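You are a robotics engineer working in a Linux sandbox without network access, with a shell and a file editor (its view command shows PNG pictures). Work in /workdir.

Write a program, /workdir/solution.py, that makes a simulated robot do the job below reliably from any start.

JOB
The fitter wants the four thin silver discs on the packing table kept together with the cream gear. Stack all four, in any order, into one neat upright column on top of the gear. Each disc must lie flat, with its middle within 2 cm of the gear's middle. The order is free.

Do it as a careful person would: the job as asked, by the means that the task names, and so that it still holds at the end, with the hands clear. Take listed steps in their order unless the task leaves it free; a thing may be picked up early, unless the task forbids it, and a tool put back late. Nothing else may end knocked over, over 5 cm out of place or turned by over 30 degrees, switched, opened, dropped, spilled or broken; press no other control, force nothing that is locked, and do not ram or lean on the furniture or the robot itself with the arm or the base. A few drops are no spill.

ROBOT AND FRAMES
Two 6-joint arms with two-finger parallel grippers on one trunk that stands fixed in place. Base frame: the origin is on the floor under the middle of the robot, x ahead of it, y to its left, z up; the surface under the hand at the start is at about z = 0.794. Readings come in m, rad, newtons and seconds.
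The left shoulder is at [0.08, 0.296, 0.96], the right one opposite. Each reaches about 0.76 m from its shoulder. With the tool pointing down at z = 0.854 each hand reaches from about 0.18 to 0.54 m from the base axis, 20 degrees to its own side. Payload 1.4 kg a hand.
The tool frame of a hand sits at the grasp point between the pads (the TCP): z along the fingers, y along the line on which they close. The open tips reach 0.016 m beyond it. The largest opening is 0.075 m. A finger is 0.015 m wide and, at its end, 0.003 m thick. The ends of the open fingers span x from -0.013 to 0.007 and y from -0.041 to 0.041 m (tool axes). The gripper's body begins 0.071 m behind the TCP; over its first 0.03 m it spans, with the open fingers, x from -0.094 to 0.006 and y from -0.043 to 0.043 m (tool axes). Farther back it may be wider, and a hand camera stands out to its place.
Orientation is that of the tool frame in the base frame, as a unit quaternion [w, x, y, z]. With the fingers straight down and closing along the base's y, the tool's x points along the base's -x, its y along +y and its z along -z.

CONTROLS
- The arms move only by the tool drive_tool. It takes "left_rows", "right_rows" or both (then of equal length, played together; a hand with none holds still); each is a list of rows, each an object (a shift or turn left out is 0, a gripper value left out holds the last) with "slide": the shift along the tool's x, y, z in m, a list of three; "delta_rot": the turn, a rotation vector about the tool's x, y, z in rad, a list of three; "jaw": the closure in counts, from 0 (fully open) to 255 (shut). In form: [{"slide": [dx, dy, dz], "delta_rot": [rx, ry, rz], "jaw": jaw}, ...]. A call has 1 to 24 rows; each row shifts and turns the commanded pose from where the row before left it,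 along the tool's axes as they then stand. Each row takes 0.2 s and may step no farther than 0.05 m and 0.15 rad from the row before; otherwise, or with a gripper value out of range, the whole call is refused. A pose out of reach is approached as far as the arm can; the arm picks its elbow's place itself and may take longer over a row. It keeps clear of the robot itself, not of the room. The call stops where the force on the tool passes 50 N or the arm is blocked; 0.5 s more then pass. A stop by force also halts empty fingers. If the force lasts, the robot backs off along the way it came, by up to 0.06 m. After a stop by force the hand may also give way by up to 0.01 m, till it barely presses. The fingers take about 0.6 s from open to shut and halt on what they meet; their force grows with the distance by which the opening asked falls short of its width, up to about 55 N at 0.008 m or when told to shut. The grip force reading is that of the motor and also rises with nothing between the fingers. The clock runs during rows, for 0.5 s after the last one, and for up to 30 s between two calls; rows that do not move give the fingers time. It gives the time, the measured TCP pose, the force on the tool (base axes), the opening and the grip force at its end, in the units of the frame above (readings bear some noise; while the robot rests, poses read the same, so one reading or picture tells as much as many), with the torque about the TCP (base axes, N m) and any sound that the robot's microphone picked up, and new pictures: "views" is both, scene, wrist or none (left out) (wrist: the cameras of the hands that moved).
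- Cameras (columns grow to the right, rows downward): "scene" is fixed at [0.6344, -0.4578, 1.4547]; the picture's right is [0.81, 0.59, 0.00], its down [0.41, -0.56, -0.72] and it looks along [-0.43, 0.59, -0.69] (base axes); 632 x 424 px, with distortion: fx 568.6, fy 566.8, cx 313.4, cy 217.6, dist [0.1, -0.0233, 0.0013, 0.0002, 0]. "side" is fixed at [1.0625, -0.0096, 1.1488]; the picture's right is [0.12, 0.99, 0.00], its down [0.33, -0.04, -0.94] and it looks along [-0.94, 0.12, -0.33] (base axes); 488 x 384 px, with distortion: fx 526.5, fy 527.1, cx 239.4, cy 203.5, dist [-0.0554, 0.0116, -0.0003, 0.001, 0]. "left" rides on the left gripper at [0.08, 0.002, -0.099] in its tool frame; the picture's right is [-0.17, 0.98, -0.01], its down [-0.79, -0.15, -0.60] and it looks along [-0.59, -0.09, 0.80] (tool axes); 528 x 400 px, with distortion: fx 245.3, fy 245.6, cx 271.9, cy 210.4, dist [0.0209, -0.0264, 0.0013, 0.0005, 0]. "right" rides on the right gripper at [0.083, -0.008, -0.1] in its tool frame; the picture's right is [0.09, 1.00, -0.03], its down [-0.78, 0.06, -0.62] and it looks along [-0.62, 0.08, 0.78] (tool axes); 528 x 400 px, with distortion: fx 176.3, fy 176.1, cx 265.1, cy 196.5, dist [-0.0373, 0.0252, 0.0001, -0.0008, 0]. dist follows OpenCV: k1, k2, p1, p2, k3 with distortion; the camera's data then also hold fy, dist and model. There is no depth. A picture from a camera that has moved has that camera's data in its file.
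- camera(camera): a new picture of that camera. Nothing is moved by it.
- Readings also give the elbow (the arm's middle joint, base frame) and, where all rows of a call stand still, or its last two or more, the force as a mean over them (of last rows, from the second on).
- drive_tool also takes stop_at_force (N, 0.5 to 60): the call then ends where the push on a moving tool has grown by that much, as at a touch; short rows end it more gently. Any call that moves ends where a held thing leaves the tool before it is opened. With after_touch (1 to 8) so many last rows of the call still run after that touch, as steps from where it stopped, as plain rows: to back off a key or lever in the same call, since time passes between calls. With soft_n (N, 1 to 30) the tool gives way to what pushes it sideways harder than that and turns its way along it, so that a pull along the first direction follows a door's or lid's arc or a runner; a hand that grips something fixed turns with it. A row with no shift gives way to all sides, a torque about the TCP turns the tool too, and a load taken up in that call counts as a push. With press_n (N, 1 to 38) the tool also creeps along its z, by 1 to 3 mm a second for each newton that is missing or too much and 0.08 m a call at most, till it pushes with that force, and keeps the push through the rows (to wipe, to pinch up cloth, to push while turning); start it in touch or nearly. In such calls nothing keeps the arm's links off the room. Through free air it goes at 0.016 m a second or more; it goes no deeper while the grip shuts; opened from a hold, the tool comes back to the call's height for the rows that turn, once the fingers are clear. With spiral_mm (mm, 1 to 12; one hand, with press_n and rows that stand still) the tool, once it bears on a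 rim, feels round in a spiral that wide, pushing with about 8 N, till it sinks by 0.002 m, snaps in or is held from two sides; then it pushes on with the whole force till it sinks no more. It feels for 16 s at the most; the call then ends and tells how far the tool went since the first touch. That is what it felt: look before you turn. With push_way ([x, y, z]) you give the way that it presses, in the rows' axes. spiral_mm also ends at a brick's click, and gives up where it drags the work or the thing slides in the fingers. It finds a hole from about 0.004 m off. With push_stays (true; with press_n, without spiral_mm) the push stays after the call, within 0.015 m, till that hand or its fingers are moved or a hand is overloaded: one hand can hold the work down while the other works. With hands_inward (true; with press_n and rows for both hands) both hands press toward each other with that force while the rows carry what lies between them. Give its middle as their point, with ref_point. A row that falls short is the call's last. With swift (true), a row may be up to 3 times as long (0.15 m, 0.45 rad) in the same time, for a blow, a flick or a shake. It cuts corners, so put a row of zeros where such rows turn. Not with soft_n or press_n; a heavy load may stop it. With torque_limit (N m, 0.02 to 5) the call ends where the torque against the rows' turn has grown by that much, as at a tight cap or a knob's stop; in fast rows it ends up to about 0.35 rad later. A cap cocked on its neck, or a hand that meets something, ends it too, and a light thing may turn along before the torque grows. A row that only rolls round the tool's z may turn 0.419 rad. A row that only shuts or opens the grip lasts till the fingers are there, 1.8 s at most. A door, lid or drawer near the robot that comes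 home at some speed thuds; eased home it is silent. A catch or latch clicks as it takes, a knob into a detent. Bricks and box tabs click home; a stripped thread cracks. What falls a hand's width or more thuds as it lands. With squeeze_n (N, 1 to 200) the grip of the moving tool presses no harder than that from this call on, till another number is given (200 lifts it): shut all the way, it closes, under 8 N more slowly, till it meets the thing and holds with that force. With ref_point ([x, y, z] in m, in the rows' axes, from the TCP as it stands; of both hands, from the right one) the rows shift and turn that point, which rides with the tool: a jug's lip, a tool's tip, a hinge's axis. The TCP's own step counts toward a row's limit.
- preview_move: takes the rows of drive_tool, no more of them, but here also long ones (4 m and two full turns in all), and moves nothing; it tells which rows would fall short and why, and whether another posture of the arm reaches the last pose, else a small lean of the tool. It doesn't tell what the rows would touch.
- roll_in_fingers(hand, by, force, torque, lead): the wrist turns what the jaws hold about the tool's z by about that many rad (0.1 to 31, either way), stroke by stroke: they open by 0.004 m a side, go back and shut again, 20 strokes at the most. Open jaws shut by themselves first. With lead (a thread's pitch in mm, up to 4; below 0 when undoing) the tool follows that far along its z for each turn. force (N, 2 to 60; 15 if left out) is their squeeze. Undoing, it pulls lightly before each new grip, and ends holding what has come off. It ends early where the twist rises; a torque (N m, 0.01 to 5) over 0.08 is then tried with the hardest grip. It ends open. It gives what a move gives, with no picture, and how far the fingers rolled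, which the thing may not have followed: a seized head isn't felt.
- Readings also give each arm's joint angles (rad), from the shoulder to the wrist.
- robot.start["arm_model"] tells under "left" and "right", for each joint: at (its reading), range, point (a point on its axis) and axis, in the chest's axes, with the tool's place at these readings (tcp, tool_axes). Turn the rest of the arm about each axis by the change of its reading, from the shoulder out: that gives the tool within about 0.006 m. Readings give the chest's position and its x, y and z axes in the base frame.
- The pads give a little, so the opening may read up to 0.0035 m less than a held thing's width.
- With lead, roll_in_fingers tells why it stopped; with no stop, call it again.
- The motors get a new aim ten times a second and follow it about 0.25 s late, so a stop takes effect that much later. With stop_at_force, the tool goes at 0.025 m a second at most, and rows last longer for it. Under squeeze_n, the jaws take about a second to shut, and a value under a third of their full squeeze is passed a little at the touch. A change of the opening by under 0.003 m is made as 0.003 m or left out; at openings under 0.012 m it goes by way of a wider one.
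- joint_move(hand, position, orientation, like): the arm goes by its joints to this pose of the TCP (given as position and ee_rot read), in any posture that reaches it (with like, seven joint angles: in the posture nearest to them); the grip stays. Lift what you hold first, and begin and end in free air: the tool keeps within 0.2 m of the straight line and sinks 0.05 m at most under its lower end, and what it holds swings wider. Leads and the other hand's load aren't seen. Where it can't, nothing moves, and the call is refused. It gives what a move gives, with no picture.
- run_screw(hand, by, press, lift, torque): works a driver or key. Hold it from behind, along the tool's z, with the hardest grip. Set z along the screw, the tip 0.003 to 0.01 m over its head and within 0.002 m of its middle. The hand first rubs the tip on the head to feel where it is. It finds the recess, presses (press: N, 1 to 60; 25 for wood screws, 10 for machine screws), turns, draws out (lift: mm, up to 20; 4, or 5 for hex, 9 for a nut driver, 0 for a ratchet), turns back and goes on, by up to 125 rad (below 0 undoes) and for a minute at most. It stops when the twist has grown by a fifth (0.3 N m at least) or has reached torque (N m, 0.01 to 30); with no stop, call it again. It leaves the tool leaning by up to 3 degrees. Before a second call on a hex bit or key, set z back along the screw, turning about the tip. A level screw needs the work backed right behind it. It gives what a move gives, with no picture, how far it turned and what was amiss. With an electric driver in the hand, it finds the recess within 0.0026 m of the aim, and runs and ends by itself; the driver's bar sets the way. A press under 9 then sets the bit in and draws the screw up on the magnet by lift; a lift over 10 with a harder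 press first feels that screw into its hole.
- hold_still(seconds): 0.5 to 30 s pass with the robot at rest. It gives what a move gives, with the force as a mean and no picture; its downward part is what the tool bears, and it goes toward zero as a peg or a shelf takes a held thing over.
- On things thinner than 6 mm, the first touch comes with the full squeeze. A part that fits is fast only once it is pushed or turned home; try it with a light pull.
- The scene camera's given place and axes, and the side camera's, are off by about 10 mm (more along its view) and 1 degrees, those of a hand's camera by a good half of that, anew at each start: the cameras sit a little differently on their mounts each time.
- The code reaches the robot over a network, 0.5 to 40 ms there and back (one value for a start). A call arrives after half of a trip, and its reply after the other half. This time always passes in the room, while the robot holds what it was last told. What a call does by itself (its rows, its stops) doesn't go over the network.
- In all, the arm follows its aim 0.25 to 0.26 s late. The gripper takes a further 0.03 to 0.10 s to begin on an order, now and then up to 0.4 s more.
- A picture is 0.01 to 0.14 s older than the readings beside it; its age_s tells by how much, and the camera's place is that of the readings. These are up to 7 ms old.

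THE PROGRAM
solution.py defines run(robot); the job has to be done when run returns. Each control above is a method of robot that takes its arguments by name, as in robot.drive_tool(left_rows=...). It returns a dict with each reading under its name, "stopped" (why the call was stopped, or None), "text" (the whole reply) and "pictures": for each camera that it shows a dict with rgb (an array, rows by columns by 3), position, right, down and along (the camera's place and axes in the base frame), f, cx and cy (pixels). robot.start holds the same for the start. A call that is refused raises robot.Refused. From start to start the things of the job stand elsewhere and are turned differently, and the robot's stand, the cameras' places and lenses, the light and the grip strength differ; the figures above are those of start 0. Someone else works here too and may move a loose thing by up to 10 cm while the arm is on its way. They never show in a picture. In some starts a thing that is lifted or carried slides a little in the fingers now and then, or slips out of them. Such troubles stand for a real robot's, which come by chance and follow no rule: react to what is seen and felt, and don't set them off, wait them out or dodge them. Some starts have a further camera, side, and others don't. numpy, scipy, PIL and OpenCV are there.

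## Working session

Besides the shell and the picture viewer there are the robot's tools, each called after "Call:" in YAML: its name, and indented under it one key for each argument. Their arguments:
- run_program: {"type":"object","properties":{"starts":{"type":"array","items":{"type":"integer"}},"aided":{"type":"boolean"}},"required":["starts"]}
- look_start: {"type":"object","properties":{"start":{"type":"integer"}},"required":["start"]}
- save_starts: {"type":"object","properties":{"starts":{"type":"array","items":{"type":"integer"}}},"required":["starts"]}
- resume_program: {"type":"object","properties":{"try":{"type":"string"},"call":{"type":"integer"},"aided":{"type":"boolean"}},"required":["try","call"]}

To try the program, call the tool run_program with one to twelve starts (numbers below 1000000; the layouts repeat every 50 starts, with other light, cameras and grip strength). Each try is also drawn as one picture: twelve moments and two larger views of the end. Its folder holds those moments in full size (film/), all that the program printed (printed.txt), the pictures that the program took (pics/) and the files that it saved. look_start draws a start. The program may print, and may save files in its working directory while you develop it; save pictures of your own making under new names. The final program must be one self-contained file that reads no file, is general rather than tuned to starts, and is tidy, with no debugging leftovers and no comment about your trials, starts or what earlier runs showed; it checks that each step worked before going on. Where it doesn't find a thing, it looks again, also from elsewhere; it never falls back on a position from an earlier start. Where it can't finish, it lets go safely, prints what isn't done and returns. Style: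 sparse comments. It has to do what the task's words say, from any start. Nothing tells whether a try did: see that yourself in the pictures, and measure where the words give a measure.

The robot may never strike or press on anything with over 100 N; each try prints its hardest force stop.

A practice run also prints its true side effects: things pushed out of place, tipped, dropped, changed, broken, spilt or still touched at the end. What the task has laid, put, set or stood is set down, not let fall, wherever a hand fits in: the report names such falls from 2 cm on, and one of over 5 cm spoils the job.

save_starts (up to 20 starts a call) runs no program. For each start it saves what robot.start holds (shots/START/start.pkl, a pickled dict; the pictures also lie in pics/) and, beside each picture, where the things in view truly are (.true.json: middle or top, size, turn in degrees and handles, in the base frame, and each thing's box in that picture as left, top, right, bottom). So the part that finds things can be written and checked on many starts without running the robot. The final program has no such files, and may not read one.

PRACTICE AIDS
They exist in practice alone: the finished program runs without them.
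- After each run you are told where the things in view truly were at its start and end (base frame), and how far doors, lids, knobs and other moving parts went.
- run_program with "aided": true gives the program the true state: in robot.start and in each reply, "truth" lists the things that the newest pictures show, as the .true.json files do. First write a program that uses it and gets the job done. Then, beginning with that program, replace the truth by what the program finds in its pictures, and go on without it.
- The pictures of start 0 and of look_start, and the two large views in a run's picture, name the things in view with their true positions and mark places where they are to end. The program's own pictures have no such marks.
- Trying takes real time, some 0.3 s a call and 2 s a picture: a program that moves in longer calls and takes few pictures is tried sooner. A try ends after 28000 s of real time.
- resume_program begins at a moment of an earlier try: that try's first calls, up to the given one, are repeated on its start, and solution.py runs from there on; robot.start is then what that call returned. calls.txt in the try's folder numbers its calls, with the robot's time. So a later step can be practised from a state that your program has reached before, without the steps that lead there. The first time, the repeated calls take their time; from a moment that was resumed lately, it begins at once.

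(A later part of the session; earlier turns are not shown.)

Call:
run_program:
  starts: [200,201,202,203,204,205,206,207,208,209,210,211]
  aided: false

```text
start 200: the program ran to its end; ended at 178 s after 168 calls; force stops 0; side effects: none; picture: runs/038_start200/film.png
truly, at the start (base frame, m): tension disc middle [0.427, 0.218, 0.796], turned 77.0 degrees; nylon change gear middle [0.48, 0.103, 0.805], turned -51.0 degrees; tension disc middle [0.3, -0.115, 0.796], turned 18.0 degrees; tension disc middle [0.509, 0.218, 0.796], turned -17.0 degrees; tension disc middle [0.541, -0.002, 0.796], turned -106.0 degrees; wax ring middle [0.592, 0.118, 0.813], turned -92.0 degrees
truly, at the end (base frame, m): tension disc middle [0.481, 0.103, 0.818], turned 62.0 degrees; nylon change gear middle [0.48, 0.103, 0.805], turned -51.0 degrees; tension disc middle [0.479, 0.103, 0.828], turned 53.0 degrees; tension disc middle [0.48, 0.102, 0.823], turned -30.0 degrees; tension disc middle [0.481, 0.104, 0.833], turned -97.0 degrees; wax ring middle [0.592, 0.118, 0.813], turned -92.0 degrees
Done: 4 discs lie on the gear, at most 1 mm off its middle.

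start 201: the program ran to its end; ended at 249 s after 205 calls; force stops 0; side effects: none; picture: runs/038_start201/film.png
truly, at the start (base frame, m): tension disc middle [0.441, 0.231, 0.794], turned 128.0 degrees; nylon change gear middle [0.595, 0.136, 0.802], turned 32.0 degrees; tension disc middle [0.51, 0.059, 0.794], turned -30.0 degrees; tension disc middle [0.611, 0.329, 0.794], turned 106.0 degrees; tension disc middle [0.696, -0.003, 0.794], turned 67.0 degrees
truly, at the end (base frame, m): tension disc middle [0.595, 0.136, 0.816], turned 122.0 degrees; nylon change gear middle [0.595, 0.136, 0.802], turned 32.0 degrees; tension disc middle [0.597, 0.136, 0.821], turned -18.0 degrees; tension disc middle [0.595, 0.135, 0.826], turned 85.0 degrees; tension disc middle [0.591, 0.136, 0.831], turned 83.0 degrees
Done: 4 discs lie on the gear, at most 3 mm off its middle.

start 202: the program ran to its end; ended at 238 s after 203 calls; force stops 0; side effects: none; picture: runs/038_start202/film.png
truly, at the start (base frame, m): tension disc middle [0.522, 0.163, 0.8], turned 86.0 degrees; nylon change gear middle [0.467, -0.074, 0.809], turned -58.0 degrees; tension disc middle [0.352, -0.308, 0.8], turned -106.0 degrees; tension disc middle [0.697, 0.042, 0.8], turned 159.0 degrees; tension disc middle [0.524, -0.32, 0.8], turned 166.0 degrees; wax ring middle [0.627, -0.102, 0.817], turned -97.0 degrees
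truly, at the end (base frame, m): tension disc middle [0.47, -0.077, 0.832], turned 60.0 degrees; nylon change gear middle [0.467, -0.074, 0.809], turned -58.0 degrees; tension disc middle [0.464, -0.079, 0.822], turned -76.0 degrees; tension disc middle [0.47, -0.076, 0.837], turned 140.0 degrees; tension disc middle [0.465, -0.075, 0.827], turned -161.0 degrees
Done: 4 discs lie on the gear, at most 5 mm off its middle.

start 203: the program ran to its end; ended at 193 s after 173 calls; force stops 0; side effects: none; picture: runs/038_start203/film.png
truly, at the start (base frame, m): tension disc middle [0.22, -0.639, 0.79], turned 152.0 degrees; nylon change gear middle [0.228, -0.847, 0.799], turned -29.0 degrees; tension disc middle [0.058, -0.795, 0.79], turned 97.0 degrees; tension disc middle [0.406, -0.784, 0.79], turned -91.0 degrees; tension disc middle [0.085, -0.901, 0.79], turned -169.0 degrees; wax ring middle [0.215, -0.928, 0.807], turned 180.0 degrees
truly, at the end (base frame, m): tension disc middle [0.227, -0.85, 0.812], turned 136.0 degrees; nylon change gear middle [0.228, -0.847, 0.799], turned -29.0 degrees; tension disc middle [0.229, -0.848, 0.817], turned 115.0 degrees; tension disc middle [0.228, -0.85, 0.822], turned -108.0 degrees; tension disc middle [0.228, -0.846, 0.827], turned -155.0 degrees
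Done: 4 discs lie on the gear, at most 4 mm off its middle.

start 204: the program ran to its end; ended at 250 s after 219 calls; force stops 0; side effects: none; picture: runs/038_start204/film.png
truly, at the start (base frame, m): tension disc middle [0.483, 0.241, 0.791], turned -63.0 degrees; nylon change gear middle [0.494, 0.028, 0.799], turned 21.0 degrees; tension disc middle [0.391, -0.193, 0.791], turned 162.0 degrees; tension disc middle [0.561, 0.163, 0.791], turned -41.0 degrees; tension disc middle [0.661, -0.129, 0.791], turned 98.0 degrees; wax ring middle [0.648, 0.067, 0.796], turned -89.0 degrees
truly, at the end (base frame, m): tension disc middle [0.495, 0.026, 0.813], turned -91.0 degrees; nylon change gear middle [0.494, 0.028, 0.799], turned 21.0 degrees; tension disc middle [0.496, 0.03, 0.823], turned -174.0 degrees; tension disc middle [0.493, 0.028, 0.818], turned -58.0 degrees; tension disc middle [0.499, 0.035, 0.828], turned 129.0 degrees
Looking again: the disc is no longer where it was.
Done: 4 discs lie on the gear, at most 8 mm off its middle.

start 205: the program ran to its end; ended at 226 s after 197 calls; force stops 0; side effects: none; picture: runs/038_start205/film.png
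truly, at the start (base frame, m): tension disc middle [0.35, -0.645, 0.787], turned 122.0 degrees; nylon change gear middle [0.253, -0.711, 0.795], turned -151.0 degrees; tension disc middle [0.139, -0.566, 0.787], turned -25.0 degrees; tension disc middle [0.299, -0.835, 0.787], turned 175.0 degrees; tension disc middle [0.031, -0.896, 0.787], turned 67.0 degrees; wax ring middle [0.242, -0.87, 0.792], turned -176.0 degrees
truly, at the end (base frame, m): tension disc middle [0.255, -0.711, 0.814], turned 108.0 degrees; nylon change gear middle [0.253, -0.711, 0.795], turned -151.0 degrees; tension disc middle [0.253, -0.708, 0.809], turned -15.0 degrees; tension disc middle [0.251, -0.711, 0.819], turned 175.0 degrees; tension disc middle [0.253, -0.713, 0.824], turned 95.0 degrees
Done: 4 discs lie on the gear, at most 5 mm off its middle.

start 206: the program ran to its end; ended at 176 s after 169 calls; force stops 0; side effects: none; picture: runs/038_start206/film.png
truly, at the start (base frame, m): tension disc middle [0.405, 0.098, 0.794], turned -67.0 degrees; nylon change gear middle [0.409, -0.222, 0.802], turned -114.0 degrees; tension disc middle [0.479, -0.336, 0.794], turned -12.0 degrees; tension disc middle [0.505, 0.024, 0.794], turned -93.0 degrees; tension disc middle [0.593, -0.35, 0.794], turned 164.0 degrees; wax ring middle [0.614, -0.16, 0.812], turned -94.0 degrees
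truly, at the end (base frame, m): tension disc middle [0.404, -0.224, 0.821], turned -107.0 degrees; nylon change gear middle [0.409, -0.222, 0.802], turned -114.0 degrees; tension disc middle [0.406, -0.22, 0.816], turned 10.0 degrees; tension disc middle [0.409, -0.225, 0.831], turned -116.0 degrees; tension disc middle [0.408, -0.222, 0.826], turned -177.0 degrees; wax ring middle [0.614, -0.16, 0.812], turned -94.0 degrees
Done: 4 discs lie on the gear, at most 4 mm off its middle.

start 207: the program ran to its end; ended at 269 s after 242 calls; force stops 0; side effects: none; picture: runs/038_start207/film.png
truly, at the start (base frame, m): tension disc middle [0.532, 0.192, 0.794], turned 164.0 degrees; nylon change gear middle [0.488, -0.084, 0.803], turned 177.0 degrees; tension disc middle [0.335, -0.133, 0.794], turned -65.0 degrees; tension disc middle [0.527, 0.114, 0.794], turned 157.0 degrees; tension disc middle [0.484, -0.273, 0.794], turned -145.0 degrees; wax ring middle [0.644, -0.029, 0.8], turned -86.0 degrees
truly, at the end (base frame, m): tension disc middle [0.49, -0.087, 0.831], turned 137.0 degrees; nylon change gear middle [0.488, -0.084, 0.803], turned 177.0 degrees; tension disc middle [0.487, -0.085, 0.817], turned -69.0 degrees; tension disc middle [0.488, -0.085, 0.826], turned 138.0 degrees; tension disc middle [0.487, -0.084, 0.821], turned -121.0 degrees
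Looking again: stopped in row 7 (left hand): the held thing left the tool; the commanded pose is now the measured one.
Looking again: the disc is no longer where it was.
Looking again: stopped in row 6 (left hand): the held thing left the tool; the commanded pose is now the measured one.
Done: 4 discs lie on the gear, at most 7 mm off its middle.

start 208: the program ran to its end; ended at 234 s after 213 calls; force stops 0; side effects: none; picture: runs/038_start208/film.png
truly, at the start (base frame, m): tension disc middle [0.5, -0.283, 0.79], turned 64.0 degrees; nylon change gear middle [0.54, -0.471, 0.799], turned 12.0 degrees; tension disc middle [0.486, -0.613, 0.79], turned 12.0 degrees; tension disc middle [0.744, -0.422, 0.79], turned 154.0 degrees; tension disc middle [0.645, -0.478, 0.79], turned -46.0 degrees
truly, at the end (base frame, m): tension disc middle [0.539, -0.472, 0.812], turned 42.0 degrees; nylon change gear middle [0.54, -0.471, 0.799], turned 12.0 degrees; tension disc middle [0.54, -0.472, 0.817], turned 29.0 degrees; tension disc middle [0.544, -0.472, 0.822], turned 146.0 degrees; tension disc middle [0.54, -0.474, 0.827], turned -28.0 degrees
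Done: 4 discs lie on the gear, at most 5 mm off its middle.

start 209: the program ran to its end; ended at 193 s after 179 calls; force stops 0; side effects: none; picture: runs/038_start209/film.png
truly, at the start (base frame, m): tension disc middle [0.217, 0.815, 0.789], turned -54.0 degrees; nylon change gear middle [0.325, 0.657, 0.798], turned 132.0 degrees; tension disc middle [0.466, 0.739, 0.789], turned 98.0 degrees; tension disc middle [0.092, 0.904, 0.789], turned 154.0 degrees; tension disc middle [0.401, 0.757, 0.789], turned -31.0 degrees; wax ring middle [0.29, 0.929, 0.796], turned -5.0 degrees
truly, at the end (base frame, m): tension disc middle [0.325, 0.656, 0.812], turned -67.0 degrees; nylon change gear middle [0.325, 0.657, 0.798], turned 132.0 degrees; tension disc middle [0.325, 0.66, 0.826], turned 94.0 degrees; tension disc middle [0.322, 0.657, 0.821], turned 118.0 degrees; tension disc middle [0.324, 0.653, 0.816], turned -20.0 degrees
Done: 4 discs lie on the gear, at most 3 mm off its middle.

start 210: the program ran to its end; ended at 187 s after 175 calls; force stops 0; side effects: none; picture: runs/038_start210/film.png
truly, at the start (base frame, m): tension disc middle [0.521, -0.107, 0.792], turned -28.0 degrees; nylon change gear middle [0.524, -0.19, 0.8], turned 3.0 degrees; tension disc middle [0.392, -0.423, 0.792], turned 63.0 degrees; tension disc middle [0.629, -0.122, 0.792], turned 78.0 degrees; tension disc middle [0.544, -0.346, 0.792], turned 0.0 degrees; wax ring middle [0.593, -0.265, 0.797], turned -95.0 degrees
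truly, at the end (base frame, m): tension disc middle [0.525, -0.191, 0.824], turned -77.0 degrees; nylon change gear middle [0.524, -0.19, 0.8], turned 3.0 degrees; tension disc middle [0.523, -0.188, 0.814], turned 96.0 degrees; tension disc middle [0.521, -0.19, 0.829], turned 84.0 degrees; tension disc middle [0.523, -0.19, 0.819], turned 17.0 degrees; wax ring middle [0.593, -0.265, 0.797], turned -95.0 degrees
Done: 4 discs lie on the gear, at most 2 mm off its middle.

start 211: the program ran to its end; ended at 212 s after 196 calls; force stops 0; side effects: none; picture: runs/038_start211/film.png
truly, at the start (base frame, m): tension disc middle [0.356, 0.194, 0.793], turned 59.0 degrees; nylon change gear middle [0.543, 0.259, 0.802], turned -60.0 degrees; tension disc middle [0.445, -0.091, 0.793], turned -46.0 degrees; tension disc middle [0.641, 0.259, 0.793], turned 142.0 degrees; tension disc middle [0.589, 0.08, 0.793], turned 54.0 degrees; wax ring middle [0.65, 0.123, 0.799], turned -89.0 degrees
truly, at the end (base frame, m): tension disc middle [0.543, 0.259, 0.815], turned 73.0 degrees; nylon change gear middle [0.543, 0.259, 0.802], turned -60.0 degrees; tension disc middle [0.542, 0.261, 0.82], turned -6.0 degrees; tension disc middle [0.542, 0.26, 0.83], turned 137.0 degrees; tension disc middle [0.541, 0.261, 0.825], turned 43.0 degrees
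Looking again: the disc is no longer where it was.
Done: 4 discs lie on the gear, at most 2 mm off its middle.
```

View /workdir/runs/038_start207/film.png

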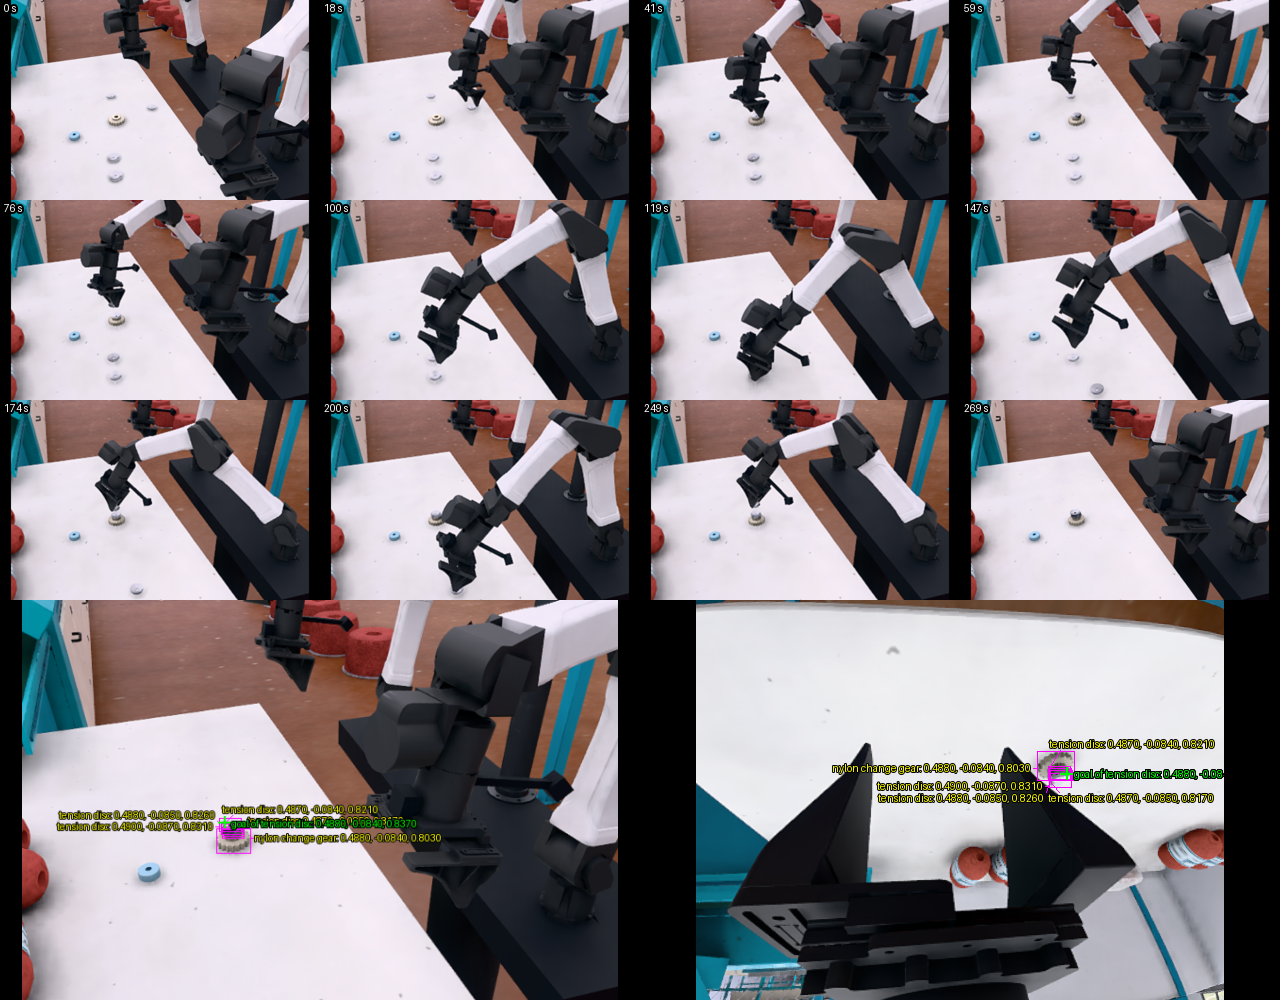

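View /workdir/runs/038_start204/film.png

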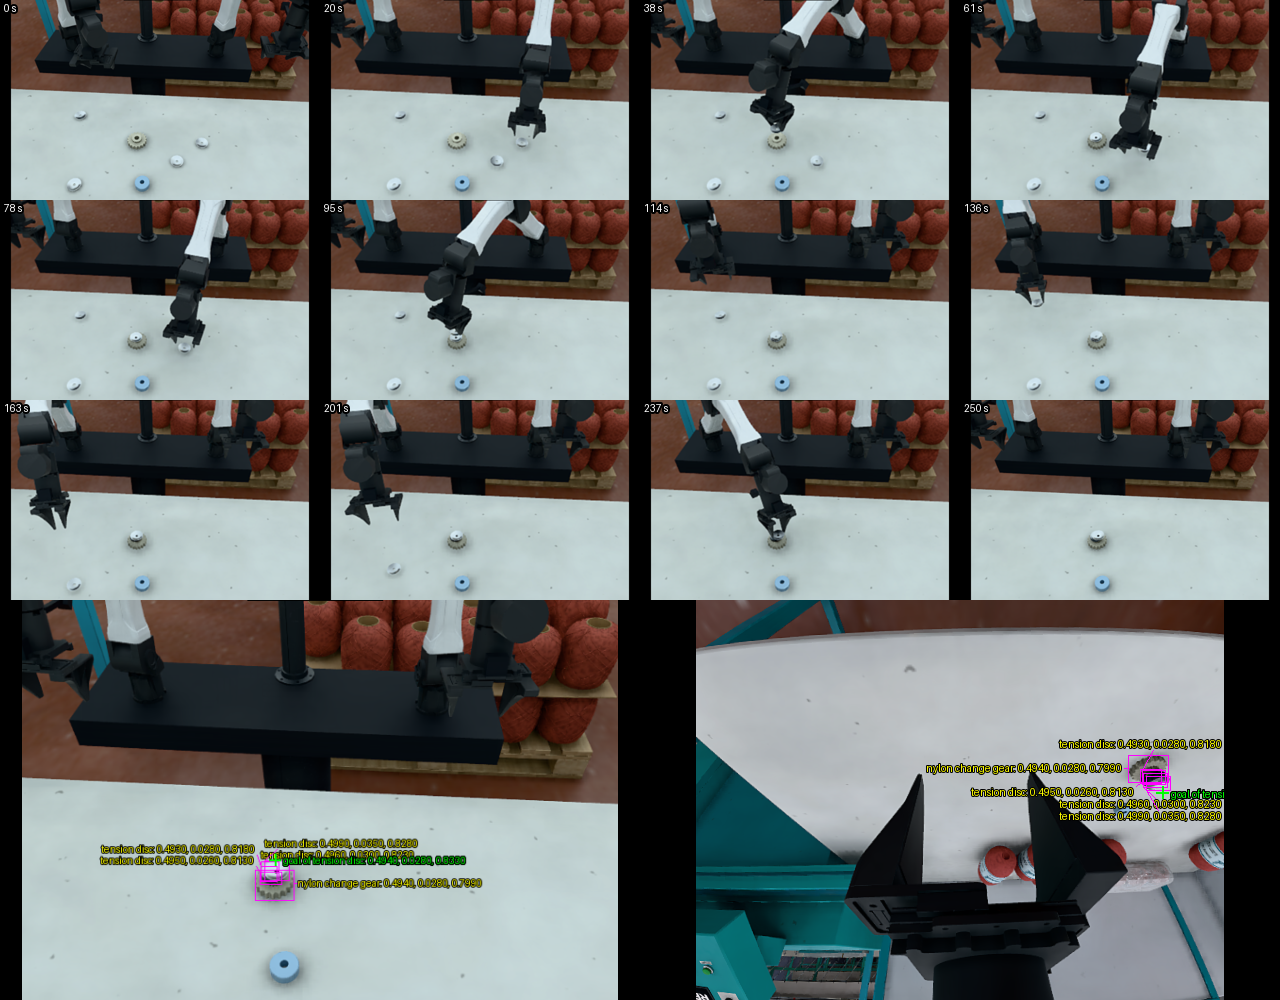

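Call:
run_program:
  starts: [212,213,214,215,216,217,218,219,220,221,222,223]
  aided: false

```text
start 212: the program ran to its end; ended at 183 s after 172 calls; force stops 0; side effects: none; picture: runs/039_start212/film.png
truly, at the start (base frame, m): tension disc middle [0.302, 0.142, 0.794], turned -33.0 degrees; nylon change gear middle [0.476, -0.079, 0.803], turned -150.0 degrees; tension disc middle [0.389, -0.098, 0.794], turned 33.0 degrees; tension disc middle [0.504, 0.024, 0.794], turned 175.0 degrees; tension disc middle [0.579, -0.144, 0.794], turned 135.0 degrees; wax ring middle [0.625, -0.038, 0.812], turned 93.0 degrees
truly, at the end (base frame, m): tension disc middle [0.472, -0.083, 0.821], turned -64.0 degrees; nylon change gear middle [0.476, -0.079, 0.803], turned -150.0 degrees; tension disc middle [0.477, -0.08, 0.817], turned 27.0 degrees; tension disc middle [0.476, -0.08, 0.831], turned 167.0 degrees; tension disc middle [0.478, -0.078, 0.826], turned 147.0 degrees
Done: 4 discs lie on the gear, at most 5 mm off its middle.

start 213: the program ran to its end; ended at 203 s after 177 calls; force stops 0; side effects: none; picture: runs/039_start213/film.png
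truly, at the start (base frame, m): tension disc middle [0.401, 0.23, 0.801], turned -95.0 degrees; nylon change gear middle [0.469, 0.102, 0.81], turned 76.0 degrees; tension disc middle [0.267, -0.007, 0.801], turned 48.0 degrees; tension disc middle [0.381, 0.138, 0.801], turned 128.0 degrees; tension disc middle [0.547, -0.078, 0.801], turned -69.0 degrees; wax ring middle [0.591, 0.094, 0.806], turned -89.0 degrees
truly, at the end (base frame, m): tension disc middle [0.469, 0.102, 0.823], turned -111.0 degrees; nylon change gear middle [0.469, 0.103, 0.81], turned 76.0 degrees; tension disc middle [0.467, 0.103, 0.828], turned 78.0 degrees; tension disc middle [0.47, 0.103, 0.833], turned 123.0 degrees; tension disc middle [0.47, 0.104, 0.838], turned -49.0 degrees; wax ring middle [0.591, 0.094, 0.806], turned -89.0 degrees
Done: 4 discs lie on the gear, at most 3 mm off its middle.

start 214: the program ran to its end; ended at 190 s after 178 calls; force stops 0; side effects: none; picture: runs/039_start214/film.png
truly, at the start (base frame, m): tension disc middle [0.255, 0.622, 0.788], turned -100.0 degrees; nylon change gear middle [0.343, 0.584, 0.797], turned 147.0 degrees; tension disc middle [0.644, 0.397, 0.788], turned -18.0 degrees; tension disc middle [0.36, 0.763, 0.788], turned -136.0 degrees; tension disc middle [0.602, 0.508, 0.788], turned 64.0 degrees
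truly, at the end (base frame, m): tension disc middle [0.339, 0.582, 0.811], turned -113.0 degrees; nylon change gear middle [0.343, 0.584, 0.797], turned 147.0 degrees; tension disc middle [0.344, 0.582, 0.825], turned 16.0 degrees; tension disc middle [0.343, 0.583, 0.815], turned -148.0 degrees; tension disc middle [0.345, 0.586, 0.82], turned 86.0 degrees
Done: 4 discs lie on the gear, at most 4 mm off its middle.

start 215: the program ran to its end; ended at 365 s after 324 calls; force stops 0; side effects: none; picture: runs/039_start215/film.png
truly, at the start (base frame, m): tension disc middle [0.416, 0.187, 0.797], turned -8.0 degrees; nylon change gear middle [0.561, 0.117, 0.806], turned 123.0 degrees; tension disc middle [0.439, -0.232, 0.797], turned 88.0 degrees; tension disc middle [0.484, 0.121, 0.797], turned 80.0 degrees; tension disc middle [0.465, -0.158, 0.797], turned 34.0 degrees; wax ring middle [0.657, 0.039, 0.803], turned -86.0 degrees
truly, at the end (base frame, m): tension disc middle [0.561, 0.115, 0.819], turned -13.0 degrees; nylon change gear middle [0.561, 0.117, 0.806], turned 123.0 degrees; tension disc middle [0.562, 0.114, 0.829], turned 135.0 degrees; tension disc middle [0.563, 0.118, 0.824], turned 84.0 degrees; tension disc middle [0.566, 0.117, 0.834], turned 79.0 degrees
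Looking again: stopped in row 3 (left hand): the held thing left the tool; the commanded pose is now the measured one.
Looking again: the disc is no longer where it was.
Done: 4 discs lie on the gear, at most 6 mm off its middle.

start 216: the program ran to its end; ended at 184 s after 168 calls; force stops 0; side effects: none; picture: runs/039_start216/film.png
truly, at the start (base frame, m): tension disc middle [0.36, 0.154, 0.798], turned -170.0 degrees; nylon change gear middle [0.524, 0.018, 0.807], turned 144.0 degrees; tension disc middle [0.38, -0.041, 0.798], turned -56.0 degrees; tension disc middle [0.518, 0.14, 0.798], turned -167.0 degrees; tension disc middle [0.608, -0.18, 0.798], turned -73.0 degrees; wax ring middle [0.61, 0.056, 0.803], turned -91.0 degrees
truly, at the end (base frame, m): tension disc middle [0.527, 0.016, 0.82], turned 178.0 degrees; nylon change gear middle [0.524, 0.018, 0.807], turned 144.0 degrees; tension disc middle [0.525, 0.018, 0.825], turned -39.0 degrees; tension disc middle [0.53, 0.014, 0.83], turned 179.0 degrees; tension disc middle [0.525, 0.02, 0.835], turned -53.0 degrees
Done: 4 discs lie on the gear, at most 4 mm off its middle.

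start 217: the program ran to its end; ended at 197 s after 177 calls; force stops 0; side effects: none; picture: runs/039_start217/film.png
truly, at the start (base frame, m): tension disc middle [0.409, 0.157, 0.801], turned -107.0 degrees; nylon change gear middle [0.462, 0.001, 0.809], turned -138.0 degrees; tension disc middle [0.36, -0.023, 0.801], turned -168.0 degrees; tension disc middle [0.583, 0.207, 0.801], turned 1.0 degrees; tension disc middle [0.508, -0.178, 0.801], turned -76.0 degrees; wax ring middle [0.569, 0.032, 0.817], turned 95.0 degrees
truly, at the end (base frame, m): tension disc middle [0.459, -0.006, 0.828], turned -123.0 degrees; nylon change gear middle [0.462, 0.001, 0.809], turned -138.0 degrees; tension disc middle [0.455, -0.006, 0.823], turned -177.0 degrees; tension disc middle [0.461, 0.002, 0.838], turned -26.0 degrees; tension disc middle [0.461, 0.001, 0.833], turned -55.0 degrees
Done: 4 discs lie on the gear, at most 7 mm off its middle.

start 218: the program ran to its end; ended at 251 s after 212 calls; force stops 0; side effects: none; picture: runs/039_start218/film.png
truly, at the start (base frame, m): tension disc middle [0.331, -0.047, 0.793], turned -175.0 degrees; nylon change gear middle [0.464, -0.071, 0.802], turned 118.0 degrees; tension disc middle [0.339, -0.243, 0.793], turned 114.0 degrees; tension disc middle [0.668, 0.026, 0.793], turned -12.0 degrees; tension disc middle [0.596, -0.264, 0.793], turned 10.0 degrees; wax ring middle [0.655, -0.125, 0.799], turned -85.0 degrees
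truly, at the end (base frame, m): tension disc middle [0.464, -0.071, 0.82], turned 172.0 degrees; nylon change gear middle [0.464, -0.071, 0.802], turned 118.0 degrees; tension disc middle [0.463, -0.072, 0.815], turned 132.0 degrees; tension disc middle [0.464, -0.072, 0.83], turned -30.0 degrees; tension disc middle [0.463, -0.072, 0.825], turned 33.0 degrees
Looking again: the disc is no longer where it was.
Done: 4 discs lie on the gear, at most 2 mm off its middle.

start 219: the program ran to its end; ended at 180 s after 170 calls; force stops 0; side effects: none; picture: runs/039_start219/film.png
truly, at the start (base frame, m): tension disc middle [0.495, -0.41, 0.79], turned 143.0 degrees; nylon change gear middle [0.363, -0.641, 0.798], turned -171.0 degrees; tension disc middle [0.188, -0.667, 0.79], turned 9.0 degrees; tension disc middle [0.574, -0.568, 0.79], turned -179.0 degrees; tension disc middle [0.172, -0.743, 0.79], turned -49.0 degrees; wax ring middle [0.446, -0.678, 0.808], turned 41.0 degrees
truly, at the end (base frame, m): tension disc middle [0.362, -0.642, 0.817], turned 109.0 degrees; nylon change gear middle [0.363, -0.641, 0.798], turned -171.0 degrees; tension disc middle [0.361, -0.639, 0.812], turned 32.0 degrees; tension disc middle [0.364, -0.643, 0.827], turned 160.0 degrees; tension disc middle [0.36, -0.638, 0.822], turned -20.0 degrees; wax ring middle [0.446, -0.678, 0.808], turned 41.0 degrees
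Done: 4 discs lie on the gear, at most 4 mm off its middle.

start 220: the program ran to its end; ended at 192 s after 176 calls; force stops 0; side effects: none; picture: runs/039_start220/film.png
truly, at the start (base frame, m): tension disc middle [0.295, 0.018, 0.799], turned -27.0 degrees; nylon change gear middle [0.465, -0.084, 0.808], turned -122.0 degrees; tension disc middle [0.332, -0.233, 0.799], turned 18.0 degrees; tension disc middle [0.569, 0.084, 0.799], turned -3.0 degrees; tension disc middle [0.628, -0.288, 0.799], turned -154.0 degrees; wax ring middle [0.589, -0.082, 0.818], turned -90.0 degrees
truly, at the end (base frame, m): tension disc middle [0.464, -0.087, 0.826], turned -53.0 degrees; nylon change gear middle [0.465, -0.084, 0.808], turned -122.0 degrees; tension disc middle [0.463, -0.084, 0.822], turned 32.0 degrees; tension disc middle [0.468, -0.087, 0.836], turned -21.0 degrees; tension disc middle [0.466, -0.083, 0.831], turned -124.0 degrees; wax ring middle [0.589, -0.082, 0.818], turned -90.0 degrees
Done: 4 discs lie on the gear, at most 3 mm off its middle.

start 221: the program ran to its end; ended at 202 s after 182 calls; force stops 0; side effects: none; picture: runs/039_start221/film.png
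truly, at the start (base frame, m): tension disc middle [0.318, 0.156, 0.792], turned -176.0 degrees; nylon change gear middle [0.37, 0.049, 0.801], turned 22.0 degrees; tension disc middle [0.39, -0.145, 0.792], turned 49.0 degrees; tension disc middle [0.535, 0.124, 0.792], turned 129.0 degrees; tension disc middle [0.402, -0.223, 0.792], turned -43.0 degrees; wax ring middle [0.486, 0.014, 0.797], turned -88.0 degrees
truly, at the end (base frame, m): tension disc middle [0.373, 0.047, 0.814], turned 174.0 degrees; nylon change gear middle [0.37, 0.049, 0.801], turned 22.0 degrees; tension disc middle [0.372, 0.05, 0.824], turned 77.0 degrees; tension disc middle [0.373, 0.048, 0.829], turned 112.0 degrees; tension disc middle [0.37, 0.05, 0.819], turned -10.0 degrees; wax ring middle [0.486, 0.014, 0.797], turned -88.0 degrees
Looking again: the disc is no longer where it was.
Done: 4 discs lie on the gear, at most 3 mm off its middle.

start 222: the program ran to its end; ended at 231 s after 206 calls; force stops 0; side effects: none; picture: runs/039_start222/film.png
truly, at the start (base frame, m): tension disc middle [0.527, -0.283, 0.786], turned -59.0 degrees; nylon change gear middle [0.514, -0.458, 0.795], turned -14.0 degrees; tension disc middle [0.297, -0.54, 0.786], turned 23.0 degrees; tension disc middle [0.75, -0.481, 0.786], turned -76.0 degrees; tension disc middle [0.458, -0.59, 0.786], turned -100.0 degrees; wax ring middle [0.602, -0.612, 0.792], turned -135.0 degrees
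truly, at the end (base frame, m): tension disc middle [0.513, -0.457, 0.813], turned -80.0 degrees; nylon change gear middle [0.514, -0.458, 0.795], turned -14.0 degrees; tension disc middle [0.511, -0.457, 0.808], turned 50.0 degrees; tension disc middle [0.52, -0.461, 0.823], turned -82.0 degrees; tension disc middle [0.513, -0.458, 0.818], turned -80.0 degrees
Done: 4 discs lie on the gear, at most 7 mm off its middle.

start 223: the program ran to its end; ended at 196 s after 177 calls; force stops 0; side effects: none; picture: runs/039_start223/film.png
truly, at the start (base frame, m): tension disc middle [0.451, 0.191, 0.796], turned -131.0 degrees; nylon change gear middle [0.416, -0.02, 0.805], turned -18.0 degrees; tension disc middle [0.392, -0.148, 0.796], turned -164.0 degrees; tension disc middle [0.549, 0.144, 0.796], turned -6.0 degrees; tension disc middle [0.585, -0.127, 0.796], turned -100.0 degrees; wax ring middle [0.577, 0.012, 0.802], turned 95.0 degrees
truly, at the end (base frame, m): tension disc middle [0.415, -0.021, 0.823], turned -160.0 degrees; nylon change gear middle [0.416, -0.02, 0.805], turned -18.0 degrees; tension disc middle [0.414, -0.021, 0.818], turned -149.0 degrees; tension disc middle [0.417, -0.019, 0.828], turned -29.0 degrees; tension disc middle [0.416, -0.02, 0.833], turned -79.0 degrees
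Done: 4 discs lie on the gear, at most 3 mm off its middle.
```

Call:
run_program:
  starts: [224,225,226,227,228,229,230,231,232,233,234,235]
  aided: false

```text
start 224: the program ran to its end; ended at 194 s after 184 calls; force stops 0; side effects: none; picture: runs/040_start224/film.png
truly, at the start (base frame, m): tension disc middle [0.35, 0.216, 0.802], turned -20.0 degrees; nylon change gear middle [0.466, 0.174, 0.811], turned -161.0 degrees; tension disc middle [0.486, 0.083, 0.802], turned -98.0 degrees; tension disc middle [0.524, 0.256, 0.802], turned 114.0 degrees; tension disc middle [0.55, -0.051, 0.802], turned 16.0 degrees; wax ring middle [0.607, 0.171, 0.808], turned -85.0 degrees
truly, at the end (base frame, m): tension disc middle [0.462, 0.173, 0.824], turned -20.0 degrees; nylon change gear middle [0.466, 0.174, 0.811], turned -161.0 degrees; tension disc middle [0.463, 0.176, 0.829], turned -86.0 degrees; tension disc middle [0.463, 0.174, 0.834], turned 82.0 degrees; tension disc middle [0.464, 0.176, 0.839], turned 36.0 degrees; wax ring middle [0.607, 0.171, 0.808], turned -85.0 degrees
Looking again: the disc is no longer where it was.
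Done: 4 discs lie on the gear, at most 3 mm off its middle.

start 225: the program ran to its end; ended at 216 s after 197 calls; force stops 0; side effects: none; picture: runs/040_start225/film.png
truly, at the start (base frame, m): tension disc middle [0.327, 0.105, 0.797], turned 125.0 degrees; nylon change gear middle [0.352, 0.022, 0.805], turned 44.0 degrees; tension disc middle [0.351, -0.098, 0.797], turned -124.0 degrees; tension disc middle [0.51, 0.248, 0.797], turned 32.0 degrees; tension disc middle [0.619, -0.189, 0.797], turned -91.0 degrees; wax ring middle [0.616, 0.007, 0.802], turned -89.0 degrees
truly, at the end (base frame, m): tension disc middle [0.35, 0.019, 0.829], turned 117.0 degrees; nylon change gear middle [0.352, 0.021, 0.805], turned 44.0 degrees; tension disc middle [0.352, 0.021, 0.824], turned -97.0 degrees; tension disc middle [0.351, 0.021, 0.819], turned -5.0 degrees; tension disc middle [0.355, 0.026, 0.834], turned -41.0 degrees
Looking again: the disc is no longer where it was.
Done: 4 discs lie on the gear, at most 7 mm off its middle.

start 226: the program ran to its end; ended at 182 s after 172 calls; force stops 0; side effects: none; picture: runs/040_start226/film.png
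truly, at the start (base frame, m): tension disc middle [0.175, 0.745, 0.788], turned 128.0 degrees; nylon change gear middle [0.356, 0.693, 0.796], turned -177.0 degrees; tension disc middle [0.399, 0.535, 0.788], turned 142.0 degrees; tension disc middle [0.229, 0.814, 0.788], turned -148.0 degrees; tension disc middle [0.552, 0.609, 0.788], turned 19.0 degrees
truly, at the end (base frame, m): tension disc middle [0.356, 0.692, 0.815], turned 106.0 degrees; nylon change gear middle [0.356, 0.693, 0.796], turned -177.0 degrees; tension disc middle [0.356, 0.693, 0.81], turned 161.0 degrees; tension disc middle [0.355, 0.691, 0.82], turned -167.0 degrees; tension disc middle [0.357, 0.695, 0.825], turned 40.0 degrees
Done: 4 discs lie on the gear, at most 2 mm off its middle.

start 227: the program ran to its end; ended at 200 s after 187 calls; force stops 0; side effects: none; picture: runs/040_start227/film.png
truly, at the start (base frame, m): tension disc middle [0.356, 0.086, 0.794], turned 80.0 degrees; nylon change gear middle [0.462, -0.053, 0.802], turned 149.0 degrees; tension disc middle [0.526, -0.223, 0.794], turned 25.0 degrees; tension disc middle [0.627, 0.251, 0.794], turned -18.0 degrees; tension disc middle [0.581, -0.025, 0.794], turned 20.0 degrees; wax ring middle [0.646, 0.04, 0.8], turned -85.0 degrees
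truly, at the end (base frame, m): tension disc middle [0.462, -0.053, 0.821], turned 63.0 degrees; nylon change gear middle [0.462, -0.053, 0.802], turned 149.0 degrees; tension disc middle [0.46, -0.054, 0.816], turned 48.0 degrees; tension disc middle [0.465, -0.054, 0.826], turned -54.0 degrees; tension disc middle [0.462, -0.053, 0.831], turned 32.0 degrees
Looking again: the disc is no longer where it was.
Done: 4 discs lie on the gear, at most 3 mm off its middle.

start 228: the program ran to its end; ended at 184 s after 171 calls; force stops 0; side effects: none; picture: runs/040_start228/film.png
truly, at the start (base frame, m): tension disc middle [0.187, -0.612, 0.787], turned -140.0 degrees; nylon change gear middle [0.185, -0.738, 0.795], turned 64.0 degrees; tension disc middle [0.056, -0.532, 0.787], turned 90.0 degrees; tension disc middle [0.342, -0.836, 0.787], turned 25.0 degrees; tension disc middle [0.079, -0.907, 0.787], turned -2.0 degrees; wax ring middle [0.157, -0.841, 0.792], turned -175.0 degrees
truly, at the end (base frame, m): tension disc middle [0.184, -0.736, 0.814], turned -146.0 degrees; nylon change gear middle [0.185, -0.738, 0.795], turned 64.0 degrees; tension disc middle [0.185, -0.734, 0.809], turned 107.0 degrees; tension disc middle [0.184, -0.741, 0.819], turned 14.0 degrees; tension disc middle [0.184, -0.735, 0.824], turned -9.0 degrees
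Done: 4 discs lie on the gear, at most 4 mm off its middle.

start 229: the program ran to its end; ended at 186 s after 171 calls; force stops 0; side effects: none; picture: runs/040_start229/film.png
truly, at the start (base frame, m): tension disc middle [0.383, 0.258, 0.79], turned 159.0 degrees; nylon change gear middle [0.433, 0.0, 0.799], turned -175.0 degrees; tension disc middle [0.343, -0.155, 0.79], turned -114.0 degrees; tension disc middle [0.452, 0.173, 0.79], turned 59.0 degrees; tension disc middle [0.534, -0.179, 0.79], turned -59.0 degrees; wax ring middle [0.501, 0.05, 0.796], turned -87.0 degrees
truly, at the end (base frame, m): tension disc middle [0.433, 0.0, 0.817], turned 128.0 degrees; nylon change gear middle [0.433, 0.0, 0.799], turned -175.0 degrees; tension disc middle [0.432, -0.001, 0.813], turned -109.0 degrees; tension disc middle [0.433, -0.002, 0.822], turned 36.0 degrees; tension disc middle [0.433, 0.0, 0.827], turned -35.0 degrees; wax ring middle [0.501, 0.05, 0.796], turned -87.0 degrees
Done: 4 discs lie on the gear, at most 1 mm off its middle.

start 230: the program ran to its end; ended at 178 s after 171 calls; force stops 0; side effects: none; picture: runs/040_start230/film.png
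truly, at the start (base frame, m): tension disc middle [0.477, 0.026, 0.794], turned -86.0 degrees; nylon change gear middle [0.3, -0.154, 0.802], turned -7.0 degrees; tension disc middle [0.446, -0.263, 0.794], turned 55.0 degrees; tension disc middle [0.521, -0.042, 0.794], turned 23.0 degrees; tension disc middle [0.428, -0.363, 0.794], turned -30.0 degrees; wax ring middle [0.583, -0.155, 0.799], turned -88.0 degrees
truly, at the end (base frame, m): tension disc middle [0.298, -0.158, 0.831], turned -89.0 degrees; nylon change gear middle [0.3, -0.154, 0.802], turned -7.0 degrees; tension disc middle [0.297, -0.156, 0.821], turned 86.0 degrees; tension disc middle [0.296, -0.155, 0.826], turned 34.0 degrees; tension disc middle [0.297, -0.156, 0.816], turned 11.0 degrees; wax ring middle [0.583, -0.155, 0.799], turned -88.0 degrees
Done: 4 discs lie on the gear, at most 3 mm off its middle.

start 231: the program ran to its end; ended at 238 s after 213 calls; force stops 0; side effects: none; picture: runs/040_start231/film.png
truly, at the start (base frame, m): tension disc middle [0.647, -0.118, 0.784], turned -74.0 degrees; nylon change gear middle [0.475, -0.315, 0.793], turned -105.0 degrees; tension disc middle [0.433, -0.481, 0.784], turned 180.0 degrees; tension disc middle [0.643, -0.278, 0.784], turned 0.0 degrees; tension disc middle [0.65, -0.548, 0.784], turned 18.0 degrees; wax ring middle [0.707, -0.474, 0.789], turned -129.0 degrees
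truly, at the end (base frame, m): tension disc middle [0.47, -0.316, 0.821], turned -92.0 degrees; nylon change gear middle [0.475, -0.315, 0.793], turned -104.0 degrees; tension disc middle [0.472, -0.315, 0.806], turned -143.0 degrees; tension disc middle [0.473, -0.316, 0.816], turned 17.0 degrees; tension disc middle [0.474, -0.315, 0.811], turned 39.0 degrees
Looking again: the disc is no longer where it was.
Done: 4 discs lie on the gear, at most 3 mm off its middle.

start 232: the program ran to its end; ended at 191 s after 179 calls; force stops 0; side effects: none; picture: runs/040_start232/film.png
truly, at the start (base frame, m): tension disc middle [0.35, -0.549, 0.785], turned 121.0 degrees; nylon change gear middle [0.308, -0.681, 0.794], turned -176.0 degrees; tension disc middle [0.195, -0.678, 0.785], turned -84.0 degrees; tension disc middle [0.538, -0.653, 0.785], turned 56.0 degrees; tension disc middle [0.246, -0.736, 0.785], turned 120.0 degrees
truly, at the end (base frame, m): tension disc middle [0.31, -0.685, 0.807], turned 102.0 degrees; nylon change gear middle [0.308, -0.681, 0.794], turned -176.0 degrees; tension disc middle [0.31, -0.681, 0.812], turned -70.0 degrees; tension disc middle [0.309, -0.683, 0.822], turned 36.0 degrees; tension disc middle [0.309, -0.679, 0.817], turned 160.0 degrees
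Done: 4 discs lie on the gear, at most 4 mm off its middle.

start 233: the program ran to its end; ended at 174 s after 162 calls; force stops 0; side effects: none; picture: runs/040_start233/film.png
truly, at the start (base frame, m): tension disc middle [0.279, 0.077, 0.8], turned -78.0 degrees; nylon change gear middle [0.392, 0.059, 0.809], turned -93.0 degrees; tension disc middle [0.312, -0.311, 0.8], turned 5.0 degrees; tension disc middle [0.451, -0.025, 0.8], turned -89.0 degrees; tension disc middle [0.309, -0.16, 0.8], turned 155.0 degrees; wax ring middle [0.517, -0.051, 0.819], turned 93.0 degrees
truly, at the end (base frame, m): tension disc middle [0.391, 0.063, 0.822], turned -67.0 degrees; nylon change gear middle [0.392, 0.059, 0.809], turned -93.0 degrees; tension disc middle [0.392, 0.06, 0.832], turned 48.0 degrees; tension disc middle [0.39, 0.062, 0.827], turned -87.0 degrees; tension disc middle [0.391, 0.059, 0.837], turned 173.0 degrees; wax ring middle [0.517, -0.051, 0.819], turned 93.0 degrees
Done: 4 discs lie on the gear, at most 3 mm off its middle.

start 234: the program ran to its end; ended at 211 s after 191 calls; force stops 0; side effects: none; picture: runs/040_start234/film.png
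truly, at the start (base frame, m): tension disc middle [0.475, 0.222, 0.783], turned -129.0 degrees; nylon change gear middle [0.316, 0.025, 0.792], turned 35.0 degrees; tension disc middle [0.405, -0.185, 0.783], turned 164.0 degrees; tension disc middle [0.465, 0.113, 0.783], turned 132.0 degrees; tension disc middle [0.421, -0.029, 0.783], turned 126.0 degrees; wax ring middle [0.589, 0.0, 0.788], turned -95.0 degrees
truly, at the end (base frame, m): tension disc middle [0.315, 0.025, 0.81], turned -165.0 degrees; nylon change gear middle [0.316, 0.025, 0.792], turned 35.0 degrees; tension disc middle [0.316, 0.026, 0.805], turned -162.0 degrees; tension disc middle [0.313, 0.028, 0.815], turned 102.0 degrees; tension disc middle [0.315, 0.025, 0.82], turned 141.0 degrees
Looking again: the disc is no longer where it was.
Done: 4 discs lie on the gear, at most 2 mm off its middle.

start 235: the program ran to its end; ended at 217 s after 188 calls; force stops 0; side effects: none; picture: runs/040_start235/film.png
truly, at the start (base frame, m): tension disc middle [0.435, 0.149, 0.792], turned -10.0 degrees; nylon change gear middle [0.58, 0.02, 0.8], turned 2.0 degrees; tension disc middle [0.346, -0.043, 0.792], turned -85.0 degrees; tension disc middle [0.605, 0.284, 0.792], turned -22.0 degrees; tension disc middle [0.605, -0.169, 0.792], turned -42.0 degrees; wax ring middle [0.646, 0.049, 0.797], turned -94.0 degrees
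truly, at the end (base frame, m): tension disc middle [0.58, 0.02, 0.814], turned 2.0 degrees; nylon change gear middle [0.58, 0.02, 0.8], turned 2.0 degrees; tension disc middle [0.588, 0.021, 0.819], turned -96.0 degrees; tension disc middle [0.58, 0.022, 0.829], turned -29.0 degrees; tension disc middle [0.585, 0.025, 0.824], turned -29.0 degrees
Looking again: the gear is not where it was thought to be.
Looking again: the gear is not where it was thought to be.
Done: 4 discs lie on the gear, at most 5 mm off its middle.
```

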